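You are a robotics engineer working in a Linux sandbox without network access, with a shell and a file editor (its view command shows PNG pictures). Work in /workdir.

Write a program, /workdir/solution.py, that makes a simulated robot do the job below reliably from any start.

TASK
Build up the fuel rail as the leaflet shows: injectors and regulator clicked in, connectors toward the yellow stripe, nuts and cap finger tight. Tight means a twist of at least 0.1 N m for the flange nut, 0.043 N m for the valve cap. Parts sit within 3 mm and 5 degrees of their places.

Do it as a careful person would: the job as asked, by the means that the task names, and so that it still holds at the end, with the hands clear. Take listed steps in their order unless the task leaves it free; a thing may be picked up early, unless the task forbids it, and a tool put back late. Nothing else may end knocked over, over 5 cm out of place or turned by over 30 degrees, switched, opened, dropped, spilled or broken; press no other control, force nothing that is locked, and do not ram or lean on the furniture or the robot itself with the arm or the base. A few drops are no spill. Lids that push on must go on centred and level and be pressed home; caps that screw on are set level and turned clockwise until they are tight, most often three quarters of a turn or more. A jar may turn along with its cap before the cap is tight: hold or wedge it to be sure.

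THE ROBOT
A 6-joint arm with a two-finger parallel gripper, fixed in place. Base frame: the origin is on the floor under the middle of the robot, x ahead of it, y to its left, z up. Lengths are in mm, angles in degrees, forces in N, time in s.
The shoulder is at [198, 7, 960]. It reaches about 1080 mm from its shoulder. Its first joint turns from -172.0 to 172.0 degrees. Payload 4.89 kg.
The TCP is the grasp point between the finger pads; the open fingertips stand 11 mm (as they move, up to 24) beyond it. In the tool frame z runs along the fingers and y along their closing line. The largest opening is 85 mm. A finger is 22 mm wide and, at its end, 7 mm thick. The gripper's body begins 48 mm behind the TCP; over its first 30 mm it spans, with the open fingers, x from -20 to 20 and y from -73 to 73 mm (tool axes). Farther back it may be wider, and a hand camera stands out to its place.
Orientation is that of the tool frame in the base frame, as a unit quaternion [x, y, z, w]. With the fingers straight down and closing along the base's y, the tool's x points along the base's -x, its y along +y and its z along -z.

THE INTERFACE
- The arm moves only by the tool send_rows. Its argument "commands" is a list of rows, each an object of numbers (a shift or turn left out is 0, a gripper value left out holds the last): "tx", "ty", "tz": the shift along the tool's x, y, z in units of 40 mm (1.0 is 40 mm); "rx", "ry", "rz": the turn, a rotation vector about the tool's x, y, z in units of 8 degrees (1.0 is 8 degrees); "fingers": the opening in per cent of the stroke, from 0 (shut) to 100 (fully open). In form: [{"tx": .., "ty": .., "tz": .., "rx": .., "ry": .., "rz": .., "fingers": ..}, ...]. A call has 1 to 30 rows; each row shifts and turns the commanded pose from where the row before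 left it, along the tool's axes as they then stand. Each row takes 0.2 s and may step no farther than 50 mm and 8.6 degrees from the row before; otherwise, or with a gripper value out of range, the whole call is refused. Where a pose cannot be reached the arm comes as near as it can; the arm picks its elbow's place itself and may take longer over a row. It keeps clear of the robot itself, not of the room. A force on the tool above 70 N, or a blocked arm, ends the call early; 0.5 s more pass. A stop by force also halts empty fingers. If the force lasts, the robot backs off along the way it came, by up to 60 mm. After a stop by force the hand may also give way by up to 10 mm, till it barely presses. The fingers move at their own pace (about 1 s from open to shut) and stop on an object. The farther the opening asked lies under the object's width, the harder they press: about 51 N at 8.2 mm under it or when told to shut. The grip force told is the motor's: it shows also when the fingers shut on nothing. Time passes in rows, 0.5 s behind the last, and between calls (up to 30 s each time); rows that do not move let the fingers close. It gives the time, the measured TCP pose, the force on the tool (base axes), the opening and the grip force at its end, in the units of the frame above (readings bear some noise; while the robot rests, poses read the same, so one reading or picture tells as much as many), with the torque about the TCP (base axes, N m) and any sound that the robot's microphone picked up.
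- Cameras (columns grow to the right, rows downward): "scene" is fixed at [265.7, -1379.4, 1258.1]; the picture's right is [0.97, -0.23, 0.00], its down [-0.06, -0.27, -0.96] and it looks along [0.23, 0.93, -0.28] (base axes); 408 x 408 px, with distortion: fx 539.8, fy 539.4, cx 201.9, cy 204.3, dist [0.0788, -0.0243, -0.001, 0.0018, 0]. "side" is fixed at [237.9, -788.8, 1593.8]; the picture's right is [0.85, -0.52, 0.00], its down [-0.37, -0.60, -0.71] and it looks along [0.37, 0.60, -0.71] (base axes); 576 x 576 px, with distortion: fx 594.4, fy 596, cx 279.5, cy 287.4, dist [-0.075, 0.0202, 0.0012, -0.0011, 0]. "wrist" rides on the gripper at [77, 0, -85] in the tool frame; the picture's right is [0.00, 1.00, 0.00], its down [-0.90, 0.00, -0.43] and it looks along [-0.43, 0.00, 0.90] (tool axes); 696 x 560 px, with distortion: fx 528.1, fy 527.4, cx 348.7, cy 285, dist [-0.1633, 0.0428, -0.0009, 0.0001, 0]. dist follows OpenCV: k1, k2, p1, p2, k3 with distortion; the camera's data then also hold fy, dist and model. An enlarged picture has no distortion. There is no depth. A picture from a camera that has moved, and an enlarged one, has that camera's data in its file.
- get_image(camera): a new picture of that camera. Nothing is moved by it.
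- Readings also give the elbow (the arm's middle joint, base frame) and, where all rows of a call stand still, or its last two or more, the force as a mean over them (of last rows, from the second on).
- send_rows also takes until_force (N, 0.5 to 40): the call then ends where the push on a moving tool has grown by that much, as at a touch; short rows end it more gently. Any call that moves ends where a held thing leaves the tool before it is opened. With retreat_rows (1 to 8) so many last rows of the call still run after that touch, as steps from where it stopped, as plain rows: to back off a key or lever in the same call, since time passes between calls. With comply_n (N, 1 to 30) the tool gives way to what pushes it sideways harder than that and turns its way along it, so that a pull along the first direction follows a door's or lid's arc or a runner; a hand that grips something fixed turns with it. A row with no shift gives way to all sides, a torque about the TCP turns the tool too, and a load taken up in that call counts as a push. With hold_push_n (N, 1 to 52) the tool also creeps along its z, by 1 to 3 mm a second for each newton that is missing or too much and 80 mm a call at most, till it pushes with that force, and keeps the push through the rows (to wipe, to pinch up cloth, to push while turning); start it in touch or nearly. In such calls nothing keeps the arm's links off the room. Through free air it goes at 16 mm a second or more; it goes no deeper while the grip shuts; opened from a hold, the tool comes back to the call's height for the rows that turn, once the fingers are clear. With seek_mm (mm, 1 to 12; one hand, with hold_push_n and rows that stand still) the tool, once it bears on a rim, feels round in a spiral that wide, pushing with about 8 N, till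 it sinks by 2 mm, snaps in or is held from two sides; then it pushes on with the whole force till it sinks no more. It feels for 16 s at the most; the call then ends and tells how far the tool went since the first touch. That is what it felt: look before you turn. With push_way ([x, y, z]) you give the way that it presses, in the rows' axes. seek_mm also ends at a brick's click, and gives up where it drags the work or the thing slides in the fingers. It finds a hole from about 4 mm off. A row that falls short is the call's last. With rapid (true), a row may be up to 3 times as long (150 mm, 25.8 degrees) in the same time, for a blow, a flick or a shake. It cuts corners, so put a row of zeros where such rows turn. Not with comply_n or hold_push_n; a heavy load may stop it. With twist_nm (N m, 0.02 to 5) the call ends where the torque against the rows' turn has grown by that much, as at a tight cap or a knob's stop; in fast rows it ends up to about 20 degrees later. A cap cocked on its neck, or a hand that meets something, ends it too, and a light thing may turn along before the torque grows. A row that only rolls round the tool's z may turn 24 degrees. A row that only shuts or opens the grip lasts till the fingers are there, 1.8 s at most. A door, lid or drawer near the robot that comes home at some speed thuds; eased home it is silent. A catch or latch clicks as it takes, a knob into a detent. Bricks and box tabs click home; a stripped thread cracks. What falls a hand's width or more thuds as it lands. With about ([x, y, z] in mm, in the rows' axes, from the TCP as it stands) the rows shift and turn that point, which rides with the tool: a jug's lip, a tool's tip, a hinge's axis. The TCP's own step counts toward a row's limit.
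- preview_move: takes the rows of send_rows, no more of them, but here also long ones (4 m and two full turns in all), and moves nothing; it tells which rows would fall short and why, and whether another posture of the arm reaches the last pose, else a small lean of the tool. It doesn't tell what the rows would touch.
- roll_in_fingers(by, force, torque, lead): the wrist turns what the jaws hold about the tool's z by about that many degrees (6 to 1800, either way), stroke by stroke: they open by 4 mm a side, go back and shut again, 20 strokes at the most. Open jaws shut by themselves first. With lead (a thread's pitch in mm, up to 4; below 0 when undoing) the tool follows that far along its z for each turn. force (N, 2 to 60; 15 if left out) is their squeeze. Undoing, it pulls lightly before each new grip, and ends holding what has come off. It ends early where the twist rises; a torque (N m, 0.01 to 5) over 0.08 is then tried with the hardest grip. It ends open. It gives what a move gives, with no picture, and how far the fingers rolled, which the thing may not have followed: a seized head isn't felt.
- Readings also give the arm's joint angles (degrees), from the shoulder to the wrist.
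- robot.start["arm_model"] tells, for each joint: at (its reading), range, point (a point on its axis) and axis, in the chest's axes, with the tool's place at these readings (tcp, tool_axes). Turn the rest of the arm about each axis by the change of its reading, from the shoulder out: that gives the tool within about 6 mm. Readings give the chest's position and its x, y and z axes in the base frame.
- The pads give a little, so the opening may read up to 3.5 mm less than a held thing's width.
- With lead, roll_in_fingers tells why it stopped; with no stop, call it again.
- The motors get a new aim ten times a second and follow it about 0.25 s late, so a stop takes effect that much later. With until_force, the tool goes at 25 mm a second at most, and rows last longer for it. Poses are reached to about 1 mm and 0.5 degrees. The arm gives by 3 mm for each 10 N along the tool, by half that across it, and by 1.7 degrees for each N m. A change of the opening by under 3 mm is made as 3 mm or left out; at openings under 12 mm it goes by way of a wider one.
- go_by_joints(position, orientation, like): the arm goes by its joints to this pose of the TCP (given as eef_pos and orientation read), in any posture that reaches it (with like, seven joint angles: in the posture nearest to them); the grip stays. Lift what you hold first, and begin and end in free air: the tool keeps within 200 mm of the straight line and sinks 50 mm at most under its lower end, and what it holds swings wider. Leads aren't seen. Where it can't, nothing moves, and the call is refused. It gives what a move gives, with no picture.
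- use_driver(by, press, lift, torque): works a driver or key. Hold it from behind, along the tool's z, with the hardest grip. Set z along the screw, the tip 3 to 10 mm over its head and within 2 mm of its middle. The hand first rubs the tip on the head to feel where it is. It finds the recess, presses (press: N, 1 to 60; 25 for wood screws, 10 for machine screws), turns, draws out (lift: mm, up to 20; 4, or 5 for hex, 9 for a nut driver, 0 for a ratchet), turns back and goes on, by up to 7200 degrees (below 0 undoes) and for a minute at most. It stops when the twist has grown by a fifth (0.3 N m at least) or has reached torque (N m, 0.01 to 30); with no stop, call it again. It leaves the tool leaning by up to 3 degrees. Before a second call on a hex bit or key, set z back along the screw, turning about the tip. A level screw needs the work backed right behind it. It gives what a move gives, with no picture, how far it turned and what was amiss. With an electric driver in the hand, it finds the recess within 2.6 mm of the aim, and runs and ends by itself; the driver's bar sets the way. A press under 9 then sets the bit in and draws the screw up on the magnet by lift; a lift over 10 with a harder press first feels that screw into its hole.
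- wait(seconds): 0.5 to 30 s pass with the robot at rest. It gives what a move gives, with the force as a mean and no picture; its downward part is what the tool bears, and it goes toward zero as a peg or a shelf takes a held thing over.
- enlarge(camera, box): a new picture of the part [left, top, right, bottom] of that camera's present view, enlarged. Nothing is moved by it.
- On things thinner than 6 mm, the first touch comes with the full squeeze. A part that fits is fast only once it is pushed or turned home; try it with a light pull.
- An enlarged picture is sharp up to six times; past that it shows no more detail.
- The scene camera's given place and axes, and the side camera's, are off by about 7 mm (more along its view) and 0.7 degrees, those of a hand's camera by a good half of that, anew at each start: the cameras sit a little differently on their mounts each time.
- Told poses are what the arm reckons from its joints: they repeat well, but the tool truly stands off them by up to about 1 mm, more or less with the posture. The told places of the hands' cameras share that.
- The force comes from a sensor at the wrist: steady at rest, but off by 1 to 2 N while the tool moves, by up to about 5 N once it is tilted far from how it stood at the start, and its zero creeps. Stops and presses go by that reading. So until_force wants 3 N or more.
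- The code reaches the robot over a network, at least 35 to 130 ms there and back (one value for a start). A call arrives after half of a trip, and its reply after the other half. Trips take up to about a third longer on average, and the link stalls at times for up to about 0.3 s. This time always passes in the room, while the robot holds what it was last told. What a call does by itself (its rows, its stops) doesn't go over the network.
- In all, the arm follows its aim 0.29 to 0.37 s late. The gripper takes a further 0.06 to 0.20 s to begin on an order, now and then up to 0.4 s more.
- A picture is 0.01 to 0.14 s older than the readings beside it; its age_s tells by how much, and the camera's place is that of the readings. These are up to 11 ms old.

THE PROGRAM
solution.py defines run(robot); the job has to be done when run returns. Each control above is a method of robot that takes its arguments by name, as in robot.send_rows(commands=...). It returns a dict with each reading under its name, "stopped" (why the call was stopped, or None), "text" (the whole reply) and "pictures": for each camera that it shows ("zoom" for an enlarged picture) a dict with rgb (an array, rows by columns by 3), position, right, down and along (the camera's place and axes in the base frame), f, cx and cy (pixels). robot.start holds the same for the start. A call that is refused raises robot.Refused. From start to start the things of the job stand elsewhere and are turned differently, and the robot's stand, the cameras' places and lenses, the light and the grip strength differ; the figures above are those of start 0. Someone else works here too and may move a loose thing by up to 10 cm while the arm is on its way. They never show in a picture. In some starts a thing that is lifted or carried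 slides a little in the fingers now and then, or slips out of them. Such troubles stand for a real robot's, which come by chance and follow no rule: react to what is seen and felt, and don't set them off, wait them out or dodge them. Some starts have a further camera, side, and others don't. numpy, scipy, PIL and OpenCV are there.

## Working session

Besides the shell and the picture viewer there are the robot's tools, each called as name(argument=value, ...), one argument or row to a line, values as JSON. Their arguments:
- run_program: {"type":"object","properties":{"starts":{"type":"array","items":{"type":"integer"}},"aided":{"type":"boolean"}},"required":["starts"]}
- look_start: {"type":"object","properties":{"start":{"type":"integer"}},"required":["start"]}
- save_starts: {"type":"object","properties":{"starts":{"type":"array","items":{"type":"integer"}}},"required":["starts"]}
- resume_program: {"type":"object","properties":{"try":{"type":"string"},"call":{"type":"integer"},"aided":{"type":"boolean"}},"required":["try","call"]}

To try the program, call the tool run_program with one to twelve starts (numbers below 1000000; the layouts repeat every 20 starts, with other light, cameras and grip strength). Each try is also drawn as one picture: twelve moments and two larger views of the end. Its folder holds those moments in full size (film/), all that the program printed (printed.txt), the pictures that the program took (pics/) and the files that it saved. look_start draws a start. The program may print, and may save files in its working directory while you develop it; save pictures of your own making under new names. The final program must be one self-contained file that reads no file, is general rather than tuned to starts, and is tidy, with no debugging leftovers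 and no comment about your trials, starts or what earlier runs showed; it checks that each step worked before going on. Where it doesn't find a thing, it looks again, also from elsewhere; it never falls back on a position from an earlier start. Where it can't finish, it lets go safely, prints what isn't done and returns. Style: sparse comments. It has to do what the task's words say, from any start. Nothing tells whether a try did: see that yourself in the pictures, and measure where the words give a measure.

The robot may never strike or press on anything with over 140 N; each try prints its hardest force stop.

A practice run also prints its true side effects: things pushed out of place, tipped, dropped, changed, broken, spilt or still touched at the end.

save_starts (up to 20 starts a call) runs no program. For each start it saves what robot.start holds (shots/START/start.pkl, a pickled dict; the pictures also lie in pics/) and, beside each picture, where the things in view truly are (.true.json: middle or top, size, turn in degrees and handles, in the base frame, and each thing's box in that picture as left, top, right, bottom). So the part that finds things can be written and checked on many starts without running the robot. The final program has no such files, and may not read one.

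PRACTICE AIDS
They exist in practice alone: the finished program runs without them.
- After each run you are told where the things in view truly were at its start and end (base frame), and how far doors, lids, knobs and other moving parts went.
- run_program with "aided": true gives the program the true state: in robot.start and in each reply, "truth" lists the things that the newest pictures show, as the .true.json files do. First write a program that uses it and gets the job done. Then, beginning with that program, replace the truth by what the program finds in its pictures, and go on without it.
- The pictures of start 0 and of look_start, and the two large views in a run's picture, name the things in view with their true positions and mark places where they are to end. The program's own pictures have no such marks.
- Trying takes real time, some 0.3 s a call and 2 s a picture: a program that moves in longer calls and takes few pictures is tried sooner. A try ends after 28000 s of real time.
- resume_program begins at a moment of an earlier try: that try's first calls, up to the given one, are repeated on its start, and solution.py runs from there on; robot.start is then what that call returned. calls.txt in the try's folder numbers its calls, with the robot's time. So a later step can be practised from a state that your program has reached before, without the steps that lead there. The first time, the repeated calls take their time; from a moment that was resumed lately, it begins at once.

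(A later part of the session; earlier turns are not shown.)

```bash
cd /workdir; python3 dev/sum.py 028_start41 | cut -c1-200 | tail -14 | head -7; n=$(grep -n "hand does not get" runs/028_start41/log.txt | head -1 | cut -d: -f1); awk -v n=$n 'NR<n && /## checkpoint/{s=NR} {a[NR]=$0} END{for(i=s-9;i<=n;i++)print a[i]}' runs/028_start41/log.txt | cut -c1-220 | head -44
```

```text
157 inj w34 2/2>bench left0.1/-0.1
174 inj w34 32/60>bloc left0.4/-0.1
189 inj w33 0/0>mani hold197(q0.61 [-1  0  7] [0 0 0]) left0.1/0.8 * ver(q0.71 z-0.1 r0)
210 inj w21 6/6>bench left0.1/-0.9
230 inj w34 32/60>bloc left0.5/-0.2
247 inj w14 0/0>mani !!Trouble the hand does not get to the injector
249 inj w14 0/0>mani !!Trouble the hand does not get to the injector
  host 241 injector block q 0.83 [-0.52  0.53 -0.18 -0.    0.    0.42] z 739.83
242 542.8 rows commands=2 -> [573.4, 302.7, 817.2] F [0.8, -0.5, 4.7] gap 34.0 43.7  | 
243 544.1 rows commands=3 -> [573.3, 302.6, 810.3] F [0.3, -0.5, 4.7] gap 34.0 43.4  | 
  above [ 1.37 -0.12 15.25] lean 60.0
244 545.9 rows commands=2 until_force=8 -> [572.4, 303.0, 794.8] F [0.2, -0.2, 5.5] gap 34.0 43.5 STOP | stopped in row 2: touch
245 547.4 wait seconds=1.0 -> [572.4, 303.0, 794.8] F [0.5, -0.7, 5.2] gap 34.0 43.7  | 
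  left [ 0.47  0.28 -0.25]
246 548.8 rows commands=[48.1] -> [572.4, 303.0, 794.8] F [0.4, -0.6, 4.9] gap 48.5 0.0  | 
247 550.5 rows commands=5 -> [567.2, 242.4, 829.0] F [0.8, -0.3, 4.5] gap 48.5 0.1  | 
## checkpoint 247
  plan injector w 33.4 at [ 7.2   0.   53.94] leans 0 0 open 47.4 47.4 manifold [105.    0.   38.8] 0.2s
  plan injector w 33.4 at [ 7.2   0.   53.94] leans 0 0 open 47.4 47.4 manifold [105.    0.   38.8] 0.2s
  plan injector w 33.4 at [ 7.2  -0.   53.94] leans 0 0 open 47.4 47.4 manifold [105.    0.   38.8] 0.2s
  plan injector w 19 at [ 6.    0.   57.87] leans 0 0 open 33 33 manifold [105.    0.   38.8] 0.4s
248 554.2 rows commands=[33.0] -> [567.2, 242.5, 828.9] F [0.6, -0.2, 4.5] gap 33.2 0.1  | 
  plan injector w 19 at [ 6.   -0.   57.87] leans 0 0 open 33 33 manifold [105.    0.   38.8] 0.3s
  plan injector w 13.5 at [ 0.    0.   78.99] leans 0 0 open 27.5 27.5 manifold [105.    0.   38.8] 0.3s
249 557.1 rows commands=[27.5] -> [567.2, 242.5, 828.9] F [0.6, -0.3, 4.4] gap 27.2 0.0  | 
  plan injector w 13.5 at [ 0.    0.   78.99] leans 0 0 open 27.5 27.5 manifold [105.    0.   38.8] 0.3s
#! Trouble the hand does not get to the injector
```

```bash
cd /workdir && python3 dev/sum.py 028_start46 | cut -c1-200 | sed -n '2p;10,16p'; python3 dev/sum.py 028_start42 | cut -c1-200 | tail -12 | head -7;  python3 dev/sum.py 028_start44 | cut -c1-240 | grep -A2 "STOP"; grep -B6 -A6 "70 N\|force on the tool" runs/028_start44/log.txt | cut -c1-250 | head -30
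```

```text
survey scan(blo.0 reg.72 cap.76 nut.82) scan(inj.8 inj.72 inj.8 nut.81) scan(blo.84 rai.55 inj.88)
173 inj w34 32/60>bloc left0.8/-0.5
189 inj w33 0/0>mani left0.4/1.2 ver(q0.73 z0.5 r1) *
217  noplan noplan noplan !!Trouble there is no room to take the rail
220 reg w37 7/15>bench noplan left0.3/-0.3
239  noplan !!Trouble there is no room to take the rail
239  noplan noplan noplan !!Trouble there is no room to take the rail
241  noplan !!Trouble there is no room to take the rail
237 nut w13 0/0>mani PUSH left0.8/7.1 ver(q0.87 z0.3) rolled 2169
270 nut w13 0/0>mani PUSH left0.1/7.1 ver(q0.84 z0.0) rolled 2160
302 reg w37 33/60>bloc left0.3/0.7
318 reg w37 0/0>rail STOP324:stopped in row 4: the held thing left the tool; the commanded pose is  !!Trouble the regulator is not in the fingers
325 reg w37 0/0>rail scan(reg.76) STOP336:stopped in row 5: the held thing left the tool; the commanded pose is  !!Trouble the regulator is not in the fingers
337 reg w37 11/0>rail scan(reg.4) loc342(q0.41 10mm 95d) loc345(q0.35 9mm 58d) loc347(q0.38 0mm 0d) !!Trouble the regulator is not where it was
347  scan() scan() scan() scan() scan() scan() scan() scan() scan() scan() scan() scan() !!Trouble no loose regulator is to be seen
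222 rai w22 0/0>mani STOP229:stopped in row 3: the held thing left the tool; the commanded pose is  !!Trouble the rail is not in the fingers
230 rai w22 0/0>mani scan(rai.61) left0.7/1.1 ver(q0.67 z0.6)
253 nut w13 0/0>mani STOP259:stops so far: 1, the hardest at 70 N stopped in row 1: the force on th STOP261:stops so far: 1, the hardest at 70 N stopped in row 4: the held thing  !!Trouble the flange nut is not in the fingers
262 nut w13 0/0>mani scan(nut.83) hold274(q0.44 [0 0 0] [0 0 0]) PUSH left0.4/7.6 ver(q0.85 z0.8) rolled 2162
298 nut w13 0/0>mani PUSH left0.4/7.6 ver(q0.87 z0.5) rolled 2162
254 518.8 rows commands=[27.0] -> [760.0, -120.6, 943.3] F [0.2, 0.6, 0.2] gap 27.6 0.1  | 
255 521.0 rows commands=7 -> [589.3, -112.0, 835.3] F [0.5, 0.5, 0.1] gap 27.6 0.1  | 
  locate 256 flange nut q 0.86 moved [0.21 0.58 0.  ] [0.   0.   0.07] foot 738.6 tilt 0.0 1.1s
  plan flange nut w 13 at [-0.    0.   27.49] leans 0 0 open 27 27 manifold [-70.   28.  129.8] 0.1s
257 523.6 rows commands=3 -> [589.1, -112.2, 815.6] F [0.5, 0.7, 0.2] gap 27.6 0.1  | 
258 526.5 rows commands=4 until_force=8 -> [589.6, -112.0, 764.9] F [0.5, 0.4, -0.1] gap 27.6 0.0  | 
259 527.8 rows commands=[0.0] -> [589.1, -111.7, 766.1] F [0.3, 0.4, 1.1] gap 12.8 37.1 STOP | stops so far: 1, the hardest at 70 N stopped in row 1: the force on the tool passed its limit at 70 N (the readings are from after the stop); the commanded
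260 529.2 rows commands=3 -> [589.2, -111.6, 806.2] F [0.3, 0.5, -0.6] gap 12.8 37.3  | stops so far: 1, the hardest at 70 N
261 530.6 rows commands=12 -> [590.6, -112.5, 923.9] F [0.7, 0.8, -0.1] gap 0.0 26.6 STOP | stops so far: 1, the hardest at 70 N stopped in row 4: the held thing left the tool; the commanded pose is now the measured one
262 532.2 wait seconds=1.0 -> [590.5, -112.5, 924.0] F [0.2, 0.9, -0.3] gap 0.0 26.4  | stops so far: 1, the hardest at 70 N
#! Trouble the flange nut is not in the fingers
## checkpoint 262
263 534.2 rows commands=6 -> [593.9, -80.2, 1049.3] F [-0.4, 0.6, 0.1] gap 0.0 26.2  | stops so far: 1, the hardest at 70 N
  scan 265 new [('flange nut', np.float64(0.83))] gone [] 1.0s
  plan flange nut w 13 at [-0.    0.   27.49] leans 0 0 open 27 27 manifold [-70.   28.  129.8] 0.1s
  plan flange nut w 13 at [-0.    0.   27.49] leans 0 0 open 27 27 manifold [-70.   28.  129.8] 0.1s
266 537.0 rows commands=[27.0] -> [593.8, -80.2, 1049.4] F [-0.4, 0.9, 0.0] gap 26.8 0.0  | stops so far: 1, the hardest at 70 N
267 539.1 rows commands=7 -> [616.9, -139.7, 836.4] F [-0.1, 1.0, 0.6] gap 26.8 0.0  | stops so far: 1, the hardest at 70 N
  locate 268 flange nut q 0.86 moved [0.11 0.62 0.  ] [0.   0.   4.12] foot 738.6 tilt 0.0 0.8s
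  plan flange nut w 13 at [-0.    0.   27.49] leans 0 0 open 27 27 manifold [-70.   28.  129.8] 0.1s
269 541.5 rows commands=3 -> [616.9, -138.5, 816.0] F [0.3, 1.0, -0.1] gap 26.8 0.1  | stops so far: 1, the hardest at 70 N
270 544.5 rows commands=4 until_force=8 -> [617.0, -138.6, 766.1] F [0.5, 0.8, 0.5] gap 26.8 0.0  | stops so far: 1, the hardest at 70 N
271 545.8 rows commands=[0.0] -> [617.0, -138.6, 766.1] F [0.8, 0.9, 0.4] gap 12.8 37.0  | stops so far: 1, the hardest at 70 N
272 547.1 rows commands=3 -> [616.9, -138.5, 806.6] F [0.2, 0.8, -0.1] gap 12.8 36.9  | stops so far: 1, the hardest at 70 N
273 550.2 rows commands=11 -> [788.3, -50.3, 920.4] F [-0.1, 0.5, 0.0] gap 12.8 36.7  | stops so far: 1, the hardest at 70 N
  hold 274 q 0.44 shift [ 0.    0.03 -0.03] foot [-0.03  0.02 -0.03] turn [ 0.04 -0.41 -0.1 ]
  host 275 manifold q 0.70 [-0.42  0.06  0.18  0.    0.    0.03] z 739.04
276 552.6 rows commands=2 -> [788.0, -50.3, 916.7] F [0.1, 0.7, 0.3] gap 12.8 36.8  | stops so far: 1, the hardest at 70 N
277 553.9 rows commands=3 -> [787.9, -50.2, 910.2] F [0.2, 0.6, 0.2] gap 12.8 37.3  | stops so far: 1, the hardest at 70 N
  above [-0.3  -0.32 13.99] lean 0.6
```

```bash
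cd /workdir && wc -l src/*.py
```

```text
  107 src/a_geom.py
  167 src/b_solids.py
  255 src/c_parts.py
   67 src/d_kin.py
  161 src/e_vision.py
  356 src/f_find.py
   65 src/g_arm.py
  212 src/h_plan.py
  167 src/i_sight.py
  390 src/j_job.py
 1947 total
```

```bash
cd /workdir && cat src/h_plan.py
```

```text
# ---------------------------------------------------------------- planning

STAND_OFF, LIFT, HOVER = 70.0, 40.0, 14.0


@dataclass(eq=False)
class Grasp:
    """The tool's pose in a part's frame."""
    tool: np.ndarray
    width: float
    cost: float


def grasps(centre, width, closings, leans, depth, cost=0.0, place=np.eye(4)):
    """Grasps around a point: the closing line turned about z, the fingers leaned about the closing line."""
    spots = [(0, d) for d in (11, 8, 5.5, 3.5) if d <= depth] + [(-6, 5), (6, 5), (-8, 3), (8, 3), (-4, 1), (4, 1)]
    angles = [(closing - 90, 180 + lean) for closing, lean in product(closings, leans)]
    return [Grasp(frame(axes, centre + axes @ [aside, 0, deep - fingertip(width)]), width,
                  cost + 0.15 * (depth - deep) + 0.1 * abs(aside))
            for axes in place[:3, :3] @ Rotation.from_euler('ZY', angles, degrees=True).as_matrix() for aside, deep in spots]


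def end_grasps(length, depth, cost):
    """Grasps from end to end."""
    return grasps((0, 0, length / 2), length, (0, 180), ROUND, depth, cost, spin(Y, 90))


def rail_grasps(xs, z, width, roll):
    """Grasps across the bar, from the side that this roll about it turns the top to."""
    return [grasp for x in xs for grasp in grasps((x, 0, z), width, (90, 270), range(-45, 46, 15), 11, abs(x) / 5, spin(X, roll))]


LEANS = range(-150, 151, 15)
GRASPS = {
    INJECTOR: (grasps((0, 0, 38), 19, (90, 270), LEANS, 11)
               + grasps((7.2, 0, 41), 33.4, (0, 180), LEANS, 11, 0.2)
               + grasps((7.2, 0, 41), 34.1, (-9, 9, 171, 189), LEANS, 11, 0.6)
               + grasps((0, 0, 62), 13.5, ROUND, LEANS, 8, 2)
               + grasps((0, 0, 20), 21, ROUND, LEANS, 8, 3)
               + grasps((0, 0, 5), 14.1, ROUND, range(45, 151, 15), 5.5, 4)
               + end_grasps(68, 8, 4)),
    RAIL: (rail_grasps((0, -15, 15, -35, 35), 25, 22, 0) + rail_grasps((0, -15, 15, -35, 35), BAR_Z, 22, 180)
           + rail_grasps((0, -10, 10), BAR_Z, 20.2, -90) + rail_grasps((-35, 35), 16.6, 33.2, -90)),
    REGULATOR: grasps((0, 0, 25), 37, ROUND, LEANS, 11) + end_grasps(50, 8, 3),
    NUT: (grasps((0, 0, 6), 13, range(30, 360, 60), ROUND, 3.5)
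          + grasps((0, 0, 7), 15, range(0, 360, 60), ROUND, 3.5, 1.5)
          + grasps((0, 0, 3), 17.7, range(0, 360, 30), ROUND, 5.5, 2.5)
          + end_grasps(10.3, 5.5, 1)),
    CAP: grasps((0, 0, 9), 15.7, ROUND, ROUND, 5.5) + end_grasps(16, 5.5, 1),
}


@dataclass
class Seat:
    """A place for a part in the frame of its host, and how far the part slides in to get there."""
    host: Thing
    place: np.ndarray
    entry: float = 0.0
    final: bool = False

    @property
    def pose(self):
        return self.host.pose @ self.place


@dataclass
class Transfer:
    thing: Thing
    grasp: Grasp
    opening: float
    seat: Seat
    release: float


def lean_of(pose):
    return np.degrees(np.arccos(np.clip(-pose[..., 2, 2], -1, 1)))


class Planner:
    """Finds grasps, ways and viewpoints at which the robot has room."""

    def __init__(self, start, scene):
        self.kinematics, self.scene = Kinematics(start), scene
        self.stand = slab((-120, 120), (-120, 120), (-1000, 60), shift(self.kinematics.base))

    def room(self, pose, points, obstacles, far=15.0, forearm=70.0):
        """The least gap left by the arm, and by these points of the tool's frame."""
        points, links = carry(pose, points), self.kinematics.links(self.kinematics.solve(pose))
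        return min(obstacles.clearance(points, 0, far), obstacles.clearance(links, 60, far), self.stand.clearance(points, 0, far),
                   np.linalg.norm(points[::12, None] - links[:10], axis=2).min() - forearm)

    def travel(self, a, b):
        if not self.kinematics.reaches(b):
            return np.inf
        return norm((self.kinematics.solve(b) - self.kinematics.solve(a)) * [2, 2, 1, 1, 1, 0.5])

    def joint_line(self, a, b):
        """Poses, each a row apart, on the way on which all joints move evenly."""
        ends, count = (self.kinematics.solve(a), self.kinematics.solve(b)), 1
        while True:
            poses = [self.kinematics.pose(joints) for joints in np.linspace(*ends, count + 1)]
            steps = np.array([difference(p, q) for p, q in zip(poses, poses[1:])])
            excess = np.max(np.linalg.norm(steps.reshape(-1, 2, 3), axis=2) / [42, 7.5])
            if excess <= 1:
                return poses[1:]
            count = int(np.ceil(count * excess))

    def raised(self, pose, height):
        """The pose at this height, drawn in toward the robot as far as it takes to be in reach."""
        inward = unit((self.kinematics.base - pose[:3, 3]) * [1, 1, 0])
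        poses = (shift(max(height - pose[2, 3], 0) * Z + d * inward) @ pose for d in (0, 30, 70, 130, 200, -60, -120))
        return next((p for p in poses if self.kinematics.reaches(p)), pose)

    def upright(self, pose, tucked):
        """The pose with the fingers straight down, where the wrist has room to roll; if asked, with the arm drawn in."""
        joints = self.kinematics.solve(pose)
        lift, bend = (5, 100) if tucked else joints[1:3]
        return self.kinematics.pose([joints[0], lift, bend, lift + bend, 90, joints[5]])

    def route(self, start, goal, points, obstacles, loaded):
        """A low, free way for the hand; with a load, one that stays over the bench if there is any."""
        def room(pose):
            return self.room(pose, points, obstacles, forearm=50)

        def free(poses):
            between = (p for a, b in zip([start] + poses, poses) for p in straight(a, b, 22, 8))
            return all(room(p) >= min(14, *(gap - 1 + norm((p - end)[:3, 3]) / 6 for end, gap in ends)) for p in between)

        ends, floor = [(end, room(end)) for end in (start, goal)], min(start[2, 3], goal[2, 3])
        corners = (start, goal), (start @ shift(-80 * Z), goal @ shift(-80 * Z))
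        for guarded, detour, corner, rise in product((True, False) if loaded else (False,), (None, 'upright', 'tucked'),
                                                     corners, (0, 40, 80, 130, 180, 250, 330, 420)):
            first, last = (self.raised(pose, floor + rise) for pose in corner)
            middle = [self.raised(self.upright(pose, detour == 'tucked'), floor + rise) for pose in (first, last) if detour]
            stops = [start, first, *middle, last, goal]
            if all(self.kinematics.reaches(stop, -3) for stop in stops[1:]):
                poses = [p for a, b in zip(stops, stops[1:]) if norm(difference(a, b)) > 0.01 for p in self.joint_line(a, b)]
                if guarded and min(map(self.scene.inland, poses), default=70) < min(70, *map(self.scene.inland, (start, goal))) - 10:
                    continue
                if free(poses):
                    return poses
        raise Trouble('there is no free way for the arm')

    def viewpoints(self, start, point, distance, yaws=range(0, 360, 30), unlike=(), without=None):
        """Poses from which the camera has a point in the middle of its picture, the handiest first."""
        options = []
        for tilt, side, yaw in product((1, 15, 30, 45), range(0, 360, 30), yaws):
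            way = np.cos(np.radians(tilt)) * Z + np.sin(np.radians(tilt)) * heading(side)
            pose = pointing(-way, heading(yaw), point + distance * way) @ inverse(MOUNT)
            if (tilt > 1 or side == 0) and all(angle_between(way, eye - point) > 25 for eye in unlike):
                options.append((tilt + lean_of(pose) / 2 + self.travel(start, pose) / 4, pose))
        obstacles, screens = self.scene.obstacles(), self.scene.solids(without)
        for cost, pose in sorted(options, key=lambda option: option[0]):
            eye = (pose @ MOUNT)[:3, 3]
            if (cost < np.inf and screens.cast(eye, unit(point - eye)[None])[0][0] > distance - 40
                    and self.room(pose, hand_shape(round(OPEN)).points, obstacles, 25) >= 25):
                yield pose

    def opening(self, kind, pose, grasp, rise, obstacles, margin):
        """How far the fingers can open around a part at this pose; None if it cannot be taken or left there."""
        def clear(gap, poses, solids, least):
            points = hand_shape(round(gap)).points
            return all(self.kinematics.reaches(p, 2) and self.room(p, points, solids, least + 1) > least for p in poses)

        tool = pose @ grasp.tool
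        own = kind.shape.solids.at(pose)
        if own.clearance(carry(tool, hand_shape(round(grasp.width + 2)).points), 0, 1) < 0:
            return None
        if not clear(grasp.width, [shift(h * Z) @ tool for h in np.linspace(0, rise, 4)], obstacles, margin):
            return None
        way = [tool @ shift(-d * Z) for d in (0, 8, 18, 30, 48, STAND_OFF)]
        for gap in grasp.width + np.array([14, 9, 5]):
            if clear(gap, way, obstacles, margin) and clear(gap, way, Solids.join([own, self.scene.top()]), 1.2):
                return gap
        return None

    def landings(self, start, kind, grasp, seats, obstacles):
        """The seats at which a part held like this can be left, the nearest first, each with the opening for that."""
        ways = [(self.travel(start, seat.pose @ grasp.tool), seat) for seat in seats]
        for _, seat in sorted((way for way in ways if way[0] < np.inf), key=lambda way: way[0]):
            release = self.opening(kind, seat.pose, grasp, seat.entry + LIFT, obstacles, 1.0)
            if release:
                yield seat, release

    def handiest(self, start, thing, seat, steepest):
        """The grasps with which a thing could go to a seat on a bare bench, with the tool leaning there by no more than steepest."""
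        costs, grasps = {}, GRASPS[thing.kind]
        tools = np.array([grasp.tool for grasp in grasps])
        here, there = thing.pose @ tools, seat.pose @ tools
        leans, askew = (lean_of(here), lean_of(there)), np.abs(here[:, 2, 1])
        awkward = (leans[0] / 35) ** 2 + (leans[1] / 45) ** 2 + 4 * askew
        for grasp in thing.tried:
            awkward += 2 * (np.abs(tools - grasp.tool)[:, :3, :3].max((1, 2)) < 0.35)
        for i in np.flatnonzero((leans[0] < 70) & (leans[1] <= steepest) & (askew < (0.8 if thing.kind is RAIL else 0.6))):
            hand = np.vstack([hand_shape(round(grasps[i].width + more)).points for more in (0, 5)])
            if all((hand @ tool[2, :3]).min() + tool[2, 3] > self.scene.level + 1.2 for tool in (here[i], there[i])):
                costs[grasps[i]] = grasps[i].cost + awkward[i] + self.travel(start, here[i]) / 400
        return sorted((grasp for grasp in costs if costs[grasp] < np.inf), key=costs.get)

    def transfers(self, start, thing, goals):
        """The ways to bring a thing to the seats of one goal after another, the handiest first."""
        obstacles = self.scene.hindrances(thing)
        opening = lru_cache(None)(lambda grasp, margin: self.opening(thing.kind, thing.pose, grasp, LIFT, obstacles, margin))
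        for seats, steepest in goals:
            covered = set()
            for margin, grasp in product((3, 1), self.handiest(start, thing, seats[0], steepest) if seats else ()):
                # On the open bench, grasps that are turned alike fare alike.
                key = grasp if seats[0].entry else tuple(grasp.tool[:3, :3].round(2).flat)
                if key not in covered and opening(grasp, margin):
                    covered.add(key)
                    for landing in self.landings(thing.pose @ grasp.tool, thing.kind, grasp, seats, obstacles):
                        yield Transfer(thing, grasp, opening(grasp, margin), *landing)
```

```bash
cd /workdir && cat src/j_job.py
```

```text
# ---------------------------------------------------------------- handling

# The opening of the fingers for pressing on a part, and the height at which they meet it.
CROWNS = {INJECTOR: (0, 68), REGULATOR: (13, 40)}
# A thread's pitch, the turn that it takes in all, and the torque to which it is tightened.
THREADS = {NUT: (1.25, 2160, 0.2), CAP: (0.8, 1080, 0.08)}
# How far a held part is expected to be off, in shifts and turns along its own axes.
SWAY = {INJECTOR: (3, 3, 3, 4, 4, 6), REGULATOR: (3, 3, 3, 4, 4, 1), RAIL: (3, 0.7, 2, 0.2, 2, 0.7),
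        NUT: (2, 2, 1, 1.5, 1.5, 3), CAP: (2, 2, 1, 1.5, 1.5, 1)}
SETBACKS = 8


class Job(Worker):
    """Takes the parts to their seats."""

    def seats(self, thing):
        """The places at which a part can be fitted."""
        kind, manifold, rail = thing.kind, self.scene.first(MANIFOLD), self.scene.first(RAIL)
        if kind is INJECTOR:
            seats = [Seat(manifold, shift([x, 0, BOSS_TOP - INJECTOR_STUB]) @ spin(Z, -90), INJECTOR_STUB, True) for x in BORES]
        elif kind is RAIL:
            seats = [Seat(manifold, shift((POST_TOP - EAR_UNDER) * Z), STUD_TOP - POST_TOP, True)]
        else:
            host, spots, entry = {
                NUT: (manifold, [(x, y, NUT_SEAT) for x, y in STUDS], STUD_TOP - NUT_SEAT),
                REGULATOR: (rail, [(PORT_X, 0, REGULATOR_SEAT)], PORT_TOP - REGULATOR_SEAT),
                CAP: (rail, [(VALVE_X, 0, CAP_SEAT)], VALVE_TOP - CAP_SEAT)}[kind]
            seats = [Seat(host, shift(spot) @ spin(Z, yaw), entry, True) for spot, yaw in product(spots, range(0, 360, 30))]
        return self.vacant(seats, thing)

    def stands(self, thing):
        """The holes of the white block in which a part can be stood up."""
        block, holes, top, stub = {
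            INJECTOR: (LARGE_BLOCK, LARGE_HOLES, LARGE_TOP, INJECTOR_STUB),
            REGULATOR: (SMALL_BLOCK, SMALL_HOLES, SMALL_TOP, REGULATOR_STUB)}.get(thing.kind, (None, (), 0, 0))
        host = self.scene.first(block)
        return self.vacant([Seat(host, shift([x, y, top - stub]) @ spin(Z, yaw), stub)
                            for (x, y), yaw in product(holes, ROUND) if host], thing)

    def vacant(self, seats, thing):
        others = Solids.join([other.solids for other in self.scene.things if other is not thing
                              and other.kind.rests and (other.kind is thing.kind or not other.fitted)])
        points = thing.kind.shape.points[::5]
        return [seat for seat in seats if others.clearance(carry(seat.pose, points), 0, 1) > 0]

    def clearings(self, thing, lie):
        """Places on the bench at which a part that lies like this has room all round."""
        manifold, others, shape = self.scene.first(MANIFOLD), self.scene.hindrances(thing), thing.kind.shape
        base, points = self.planner.kinematics.base, shape.points[::len(shape.points) // 50]
        spots = [spot for spot in product(range(-480, 481, 60), (-115, -60, 0, 60, 120), [0])
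                 if 380 < norm((carry(manifold.pose, spot) - base)[:2]) < 700 + shape.radius
                 and norm((carry(manifold.pose, spot) - thing.middle)[:2]) > 30]
        seats = [Seat(manifold, shift(spot) @ spin(Z, yaw) @ lie) for spot, yaw in product(spots, range(0, 360, 30))]
        edges = [np.min(np.minimum(y - WORK_FRONT, WORK_SIDE - abs(x))) for x, y, _ in (carry(seat.place, points).T for seat in seats)]
        rooms = [others.clearance(carry(seat.pose, points), 0, 70) for seat in seats]
        for least, inland in ((70, 110), (70, 35), (45, 35), (20, 35)):
            yield [seat for seat, room, edge in zip(seats, rooms, edges) if room >= least and edge > inland]

    def goals(self, thing, aside, upright):
        """Sets of seats for a part's next move, the best first, each with the lean that the tool may have there."""
        kind, roll = thing.kind, attitude(thing.pose)[1]
        if not aside:
            yield self.seats(thing), 1
            if not thing.seat:
                yield self.stands(thing), 62
        rests = [(tilt, rest + kind.period * round((roll - rest) / kind.period) if kind.period else roll) for tilt, rest in kind.rests]
        if kind is INJECTOR:
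            rests.append((92, roll))
        for tilt, roll in rests:
            clearings = self.clearings(thing, lying(tilt, roll, kind.shape)) if tilt < upright - 10 else ()
            for drop, seats in product((0, 5, 10) if kind in THREADS else (0,), clearings):
                yield [Seat(seat.host, shift(drop * Z) @ seat.place) for seat in seats], 62

    def moves(self, thing, aside=False, upright=360):
        """A part's possible moves, the best first; those to the bench leave it more upright than this tilt."""
        return self.planner.transfers(self.arm.aim, thing, self.goals(thing, aside, upright))

    def plan(self, thing, aside=False):
        """The next move of a part on its way to being fitted, or out of the way; if possible one that leads further."""
        first = None
        for transfer in islice(self.moves(thing, aside), 0, 60, 5):
            there = Thing(thing.kind, self.scene.grounded(thing.kind, transfer.seat.pose))
            if aside or transfer.seat.entry or any(self.moves(there, upright=attitude(there.pose)[0])):
                return transfer
            first = first or transfer
        return first

    def approach(self, thing, aside):
        """Brings the hand before a part and measures it from there; gives its next move."""
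        seen, steady = None, False
        for _ in range(6):
            transfer = self.plan(thing, aside)
            if (thing.vague and not (transfer and transfer.seat.entry)
                    and self.face(thing.middle, thing.kind.close, unlike=[view.eye for view in thing.views], without=thing)):
                self.locate(thing)
                continue
            if not transfer:
                raise Trouble(f'there is no room to take the {thing.kind.name}')
            ready = thing.pose @ transfer.grasp.tool @ shift(-STAND_OFF * Z)
            change = np.inf if seen is None else np.abs(difference(seen, ready)).max()
            self.arm.grip(transfer.opening)
            if change > 8 and not self.reach(ready):
                thing.tried += (transfer.grasp,)
                continue
            if change < 20 or steady:
                return transfer
            before = thing.middle
            self.locate(thing)
            seen, steady = self.arm.pose, seen is not None and norm(thing.middle - before) < 3
        raise Trouble(f'the hand does not get to the {thing.kind.name}')

    def pick(self, transfer):
        arm, thing, grasp = self.arm, transfer.thing, transfer.grasp
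        tool = thing.pose @ grasp.tool
        rise, thing.seat = LIFT + (thing.seat.entry if thing.seat else 0), None
        thing.tried += (grasp,)
        arm.slide(tool @ shift(-50 * Z))
        there = arm.slide(tool, until_force=8) or difference(arm.pose, tool)[2] < 2
        if there:
            arm.grip(0)
        if not there or abs(arm.gap - grasp.width) > 5:
            arm.grip(transfer.opening)
            arm.slide(tool @ shift(-STAND_OFF * Z))
            thing.seen_from = np.inf
            raise Trouble(f'the {thing.kind.name} is not where the fingers sought it')
        self.held, self.hold = thing, inverse(arm.pose) @ thing.pose
        arm.slide(shift(rise * Z) @ arm.aim)
        self.check_hold()

    def measure_hold(self, view):
        """Measures how the part sits in the fingers."""
        thing, tool = self.held, self.arm.pose
        kind, pose = thing.kind, tool @ self.hold
        squared = kind is INJECTOR and abs(self.hold[1, 0]) > 0.998  # a pad lies flat on its connector
        sway = (*SWAY[kind][:5], 0.6) if squared else SWAY[kind]
        found = [self.scene.settle(kind, pose, [view], thing, 3, sway)]
        if found[0].quality < 0.5:
            moves = [shift(step * axis) for axis in (X, Z) for step in (-10, -5, 5, 10)]
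            moves += [spin(Y, turn) for turn in (-25, -12, 12, 25)]
            pivot = tool @ shift((fingertip(self.arm.gap) - 8) * Z)
            found += [self.scene.settle(kind, pivot @ move @ inverse(pivot) @ pose, [view], thing, 3, sway) for move in moves]
        best = max(found, key=lambda t: t.merit)
        if best.quality < 0.25:
            raise Trouble(f'the {kind.name} has moved in the fingers')
        self.hold = inverse(tool) @ turned_like(kind, best.pose, pose)

    def measure_host(self, host, views):
        found = self.scene.settle(host.kind, host.pose, views, host, 3, (2, 2, 0.7, 0.01, 0.01, 1))
        if found.quality > 0.3:
            host.pose = found.pose

    def offer(self, seat):
        """Holds the part just above its seat; gives the tool's pose at which it is seated."""
        arm, thing, shape = self.arm, self.held, self.held.kind.shape
        for _ in range(3):
            before = self.hold
            self.go(shift((seat.entry + HOVER) * Z) @ seat.pose @ inverse(self.hold))
            self.check_hold()
            close = self.look(np.vstack([ball(carry(arm.pose @ self.hold, shape.middle), shape.radius + 6),
                                         ball(carry(seat.pose, seat.entry * Z), 12)]))
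            self.measure_hold(close)
            thing.pose = arm.pose @ self.hold
            if np.abs(difference(before, self.hold)).max() < 4:
                break
        if seat.entry:
            self.measure_host(seat.host, [close, self.look()])
        goal = seat.pose @ inverse(self.hold)
        deepest = goal if seat.final else shift(4 * Z) @ goal
        if self.planner.room(deepest, hand_shape(round(arm.gap)).points, self.scene.obstacles(thing), forearm=50) < -1.5:
            raise Trouble(f'the {thing.kind.name} sits badly in the fingers')
        arm.slide(shift((seat.entry + 10) * Z) @ goal)
        arm.creep(shift((seat.entry + 3) * Z) @ goal)
        arm.tare = min(arm.force[2], 6)
        self.check_hold()
        return goal

    def insert(self, seat):
        """Brings the part into its seat, feeling for the way in if need be; gives the tool's pose at which it is seated."""
        arm, kind = self.arm, self.held.kind
        gentle = seat.final and kind in THREADS
        short = THREADS[kind][0] * THREADS[kind][1] / 360 + 1 if gentle else 5 if kind is RAIL or not seat.final else 3
        for _ in range(3):
            goal = self.offer(seat)
            arm.slide(shift(-3 * Z) @ goal, until_force=5 if gentle else 8)
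            if gentle or seat.entry and arm.pose[2, 3] > goal[2, 3] + short:
                arm.push(6 if gentle else 12)
            if seat.entry and arm.pose[2, 3] > goal[2, 3] + short:
                arm.push(6 if gentle else 12, seek_mm=3)
            self.check_hold()
            if arm.pose[2, 3] < goal[2, 3] + short + 1 or not seat.entry:
                return goal
            arm.ease()
            arm.slide(shift((seat.entry + HOVER) * Z) @ goal)
        raise Trouble(f'the {kind.name} does not go in')

    def leave(self, seat, release):
        arm, thing = self.arm, self.held
        arm.ease()
        thing.pose, thing.seat, thing.tried, thing.views = seat.pose, seat if seat.entry else None, (), ()
        if not seat.entry:
            thing.pose, thing.seen_from = self.scene.grounded(thing.kind, thing.pose), np.inf
        arm.grip(release)
        self.held = None
        if thing.kind is RAIL and abs(arm.aim[2, 1]) > 0.7:  # drawn out level, the upper finger tips it toward the hand
            arm.slide(shift(-20 * heading(bearing(arm.aim[:3, 2]))) @ arm.aim, 5, until_force=12)
        arm.slide(arm.aim @ shift(-STAND_OFF * Z))

    def press(self, thing, force):
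        """Presses on a part's top with the fingertips."""
        arm, (gap, top) = self.arm, CROWNS[thing.kind]
        tool = pointing(-Z, arm.aim[:3, 0], carry(thing.pose, (top + fingertip(gap)) * Z))
        arm.grip(gap)
        self.go(shift(15 * Z) @ tool)
        arm.slide(shift(-4 * Z) @ tool, until_force=8)
        arm.push(force, 14)
        arm.ease()
        arm.slide(shift(30 * Z) @ tool)

    def click_in(self, transfer, before):
        arm, thing = self.arm, transfer.thing
        if arm.clicks == before:
            arm.push(0.55 * arm.squeeze, 10)
        self.leave(transfer.seat, transfer.release)
        self.verify(thing)
        for force in (40, 47, 52, 52):
            if arm.clicks == before:
                self.press(thing, force)
        if arm.clicks == before:
            thing.seat = None
            raise Trouble(f'the {thing.kind.name} does not click in')

    def screw_on(self, transfer, goal):
        arm, thing, seat = self.arm, transfer.thing, transfer.seat
        pitch, whole, torque = THREADS[thing.kind]
        depth = -(goal[2, 3] - seat.pose[2, 3])
        turned, tight = 0, 0

        def centre():
            left = pitch * max(whole - turned, 0) / 360
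            arm.slide(pointing(-Z, arm.pose[:3, 0], seat.pose[:3, 3] + (left + 0.5 - depth) * Z))

        if lean_of(goal) > 2.5 or norm((goal - seat.pose)[:2, 3]) > 2:
            arm.ease()
            arm.grip(transfer.grasp.width + 8)
            depth = -transfer.grasp.tool[2, 3]
            centre()
        while tight < 2 and turned < whole + 1500:
            step = arm.roll(360, pitch, torque)
            turned += step
            if arm.gap < transfer.grasp.width - 4:
                self.leave(seat, transfer.release)
                self.lose(thing, thing.middle, 'has come off')
            tight = (tight if step < 45 else 0) + 1 if 'torque asked' in (arm.stopped or '') else 0
            if step < 1 and not tight:
                break
            centre()
        if tight and turned < 0.6 * whole:
            arm.roll(-turned - 360, pitch, 2 * torque)
            arm.grip(0)
            self.hold = inverse(arm.pose) @ shift((arm.pose[2, 3] + depth - seat.pose[2, 3]) * Z) @ seat.pose
            raise Trouble(f'the {thing.kind.name} binds on its thread')
        self.leave(seat, transfer.release)
        self.verify(thing)
        if not tight:
            thing.seat = None
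            raise Trouble(f'the {thing.kind.name} does not get tight')

    def verify(self, thing):
        """Looks, if need be also from elsewhere, whether a part is in its seat."""
        kind, eyes = thing.kind, []
        for _ in range(3):
            view = self.look_at(thing.middle, kind.shape.radius + 8)
            found = max((self.scene.settle(kind, thing.pose @ spin(Z, roll), [view], thing, 2, (1, 1, 3, 1.5, 1.5, 10))
                         for roll in ((0, 20, 40) if kind is NUT else (0,))), key=lambda t: t.merit)
            distance, turn = apart(kind, thing.pose, found.pose)
            if found.quality > 0.3 and distance < 3 and (turn < 3.8 or kind is NUT):
                return found
            eyes.append(view.eye)
            self.face(thing.middle, 150 + 1.5 * kind.shape.radius, unlike=eyes, without=thing)
        thing.seat, thing.seen_from = None, np.inf
        raise Trouble(f'the {kind.name} is not in its seat')

    def move_on(self, thing, aside=False):
        """Takes a part one step further on its way."""
        transfer = self.approach(thing, aside)
        self.pick(transfer)
        seat, clicks = transfer.seat, self.arm.clicks
        goal = self.insert(seat)
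        if not seat.final:
            self.leave(seat, transfer.release)
        elif thing.kind in THREADS:
            self.screw_on(transfer, goal)
        elif thing.kind is RAIL:
            self.arm.push(20)
            self.leave(seat, transfer.release)
            self.verify(thing)
        else:
            self.click_in(transfer, clicks)
        thing.fitted = seat.final

    def put_down(self):
        """Sets what the hand holds on a free spot of the bench, as it hangs in the fingers."""
        arm, thing = self.arm, self.held
        arm.ease()
        stuck = not arm.slide(shift(LIFT * Z) @ arm.aim, until_force=30) and arm.force[2] < -10
        self.check_hold()
        thing.pose, thing.seen_from = arm.pose @ self.hold, np.inf
        grasp, release = Grasp(inverse(self.hold), arm.gap, 0), arm.gap + 10
        lie = frame(thing.pose[:3, :3]) @ shift(-thing.kind.shape.middle)
        lie = shift((25 - foot(thing.kind, lie)) * Z) @ lie
        hand, obstacles = hand_shape(round(release)).points, self.scene.obstacles(thing)
        tools = (tool for seats in self.clearings(thing, lie)
                 for tool in sorted((seat.pose @ grasp.tool for seat in seats), key=lambda tool: self.planner.travel(arm.aim, tool)))
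        tool = None if stuck else next((tool for tool in tools if self.planner.room(tool, hand, obstacles) > 12), None)
        if tool is not None:
            self.go(tool)
            arm.slide(shift(-45 * Z) @ tool, until_force=5)
            self.check_hold()
        self.leave(Seat(thing, inverse(thing.pose) @ arm.pose @ self.hold), release)

    def advance(self, kind):
        """Moves a part of this kind a step on, or something that is in its way."""
        scene = self.scene
        if self.held:
            self.put_down()
        if self.missed is not None or not scene.loose(kind):
            self.search(WANTED, self.missed)
        things = sorted(scene.loose(kind), key=lambda t: (len(t.tried), not t.seat, norm(t.middle - self.arm.pose[:3, 3])))
        if not things:
            raise Trouble(f'no loose {kind.name} is to be seen')
        choice = None
        for thing in things:
            transfer = self.plan(thing)
            if transfer and (transfer.seat.entry or not choice):
                choice = thing
            if transfer and transfer.seat.entry:
                break
        choice = choice or next((thing for thing in things if thing.vague), None)
        if choice:
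            return self.move_on(choice)
        spots = np.vstack([carry(things[0].pose, kind.shape.points), carry(scene.first(MANIFOLD).pose, [(x, 0, 50) for x in BORES])])
        gaps = {t: t.solids.clearance(spots, 0, 100) for t in scene.things if t.kind.rests and not t.fitted and t is not things[0]}
        for other in sorted(gaps, key=gaps.get):
            if gaps[other] < 60 and self.plan(other, aside=True):
                return self.move_on(other, aside=True)
        things[0].seen_from = np.inf
        raise Trouble(f'there is no room to take the {kind.name}')

    def left(self, kind):
        return NEEDED[kind] - sum(thing.kind is kind and thing.fitted for thing in self.scene.things)

    def fit(self, kind):
        """Fits all parts of a kind, and starts over with a part when a step goes wrong."""
        setbacks = 0
        for _ in range(6 * NEEDED[kind] + 3 * SETBACKS):
            left = self.left(kind)
            if not left:
                return
            try:
                self.advance(kind)
            except (Trouble, self.robot.Refused) as trouble:
                print(f'Setback: {trouble}.')
                setbacks += 1
                if setbacks > SETBACKS:
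                    raise
            if self.left(kind) < left:
                setbacks = 0
        raise Trouble(f'the {kind.name} gets no nearer to its seat')

    def stand_back(self):
        if self.held:
            self.put_down()
        self.go(self.planner.raised(self.arm.aim, self.scene.level + 330))
        self.arm.grip(OPEN)


def run(robot):
    job = Job(robot)
    try:
        job.survey()
        for kind in NEEDED:
            job.fit(kind)
    except (Trouble, robot.Refused) as trouble:
        print(f'Stopped: {trouble}.')
    try:
        job.stand_back()
    except (Trouble, robot.Refused) as trouble:
        print(f'Could not stand back: {trouble}.')
    undone = [f'{job.left(kind)} x {kind.name}' for kind in NEEDED if job.left(kind)]
    print('Not fitted: ' + ', '.join(undone) if undone else 'The fuel rail is built up.')
```

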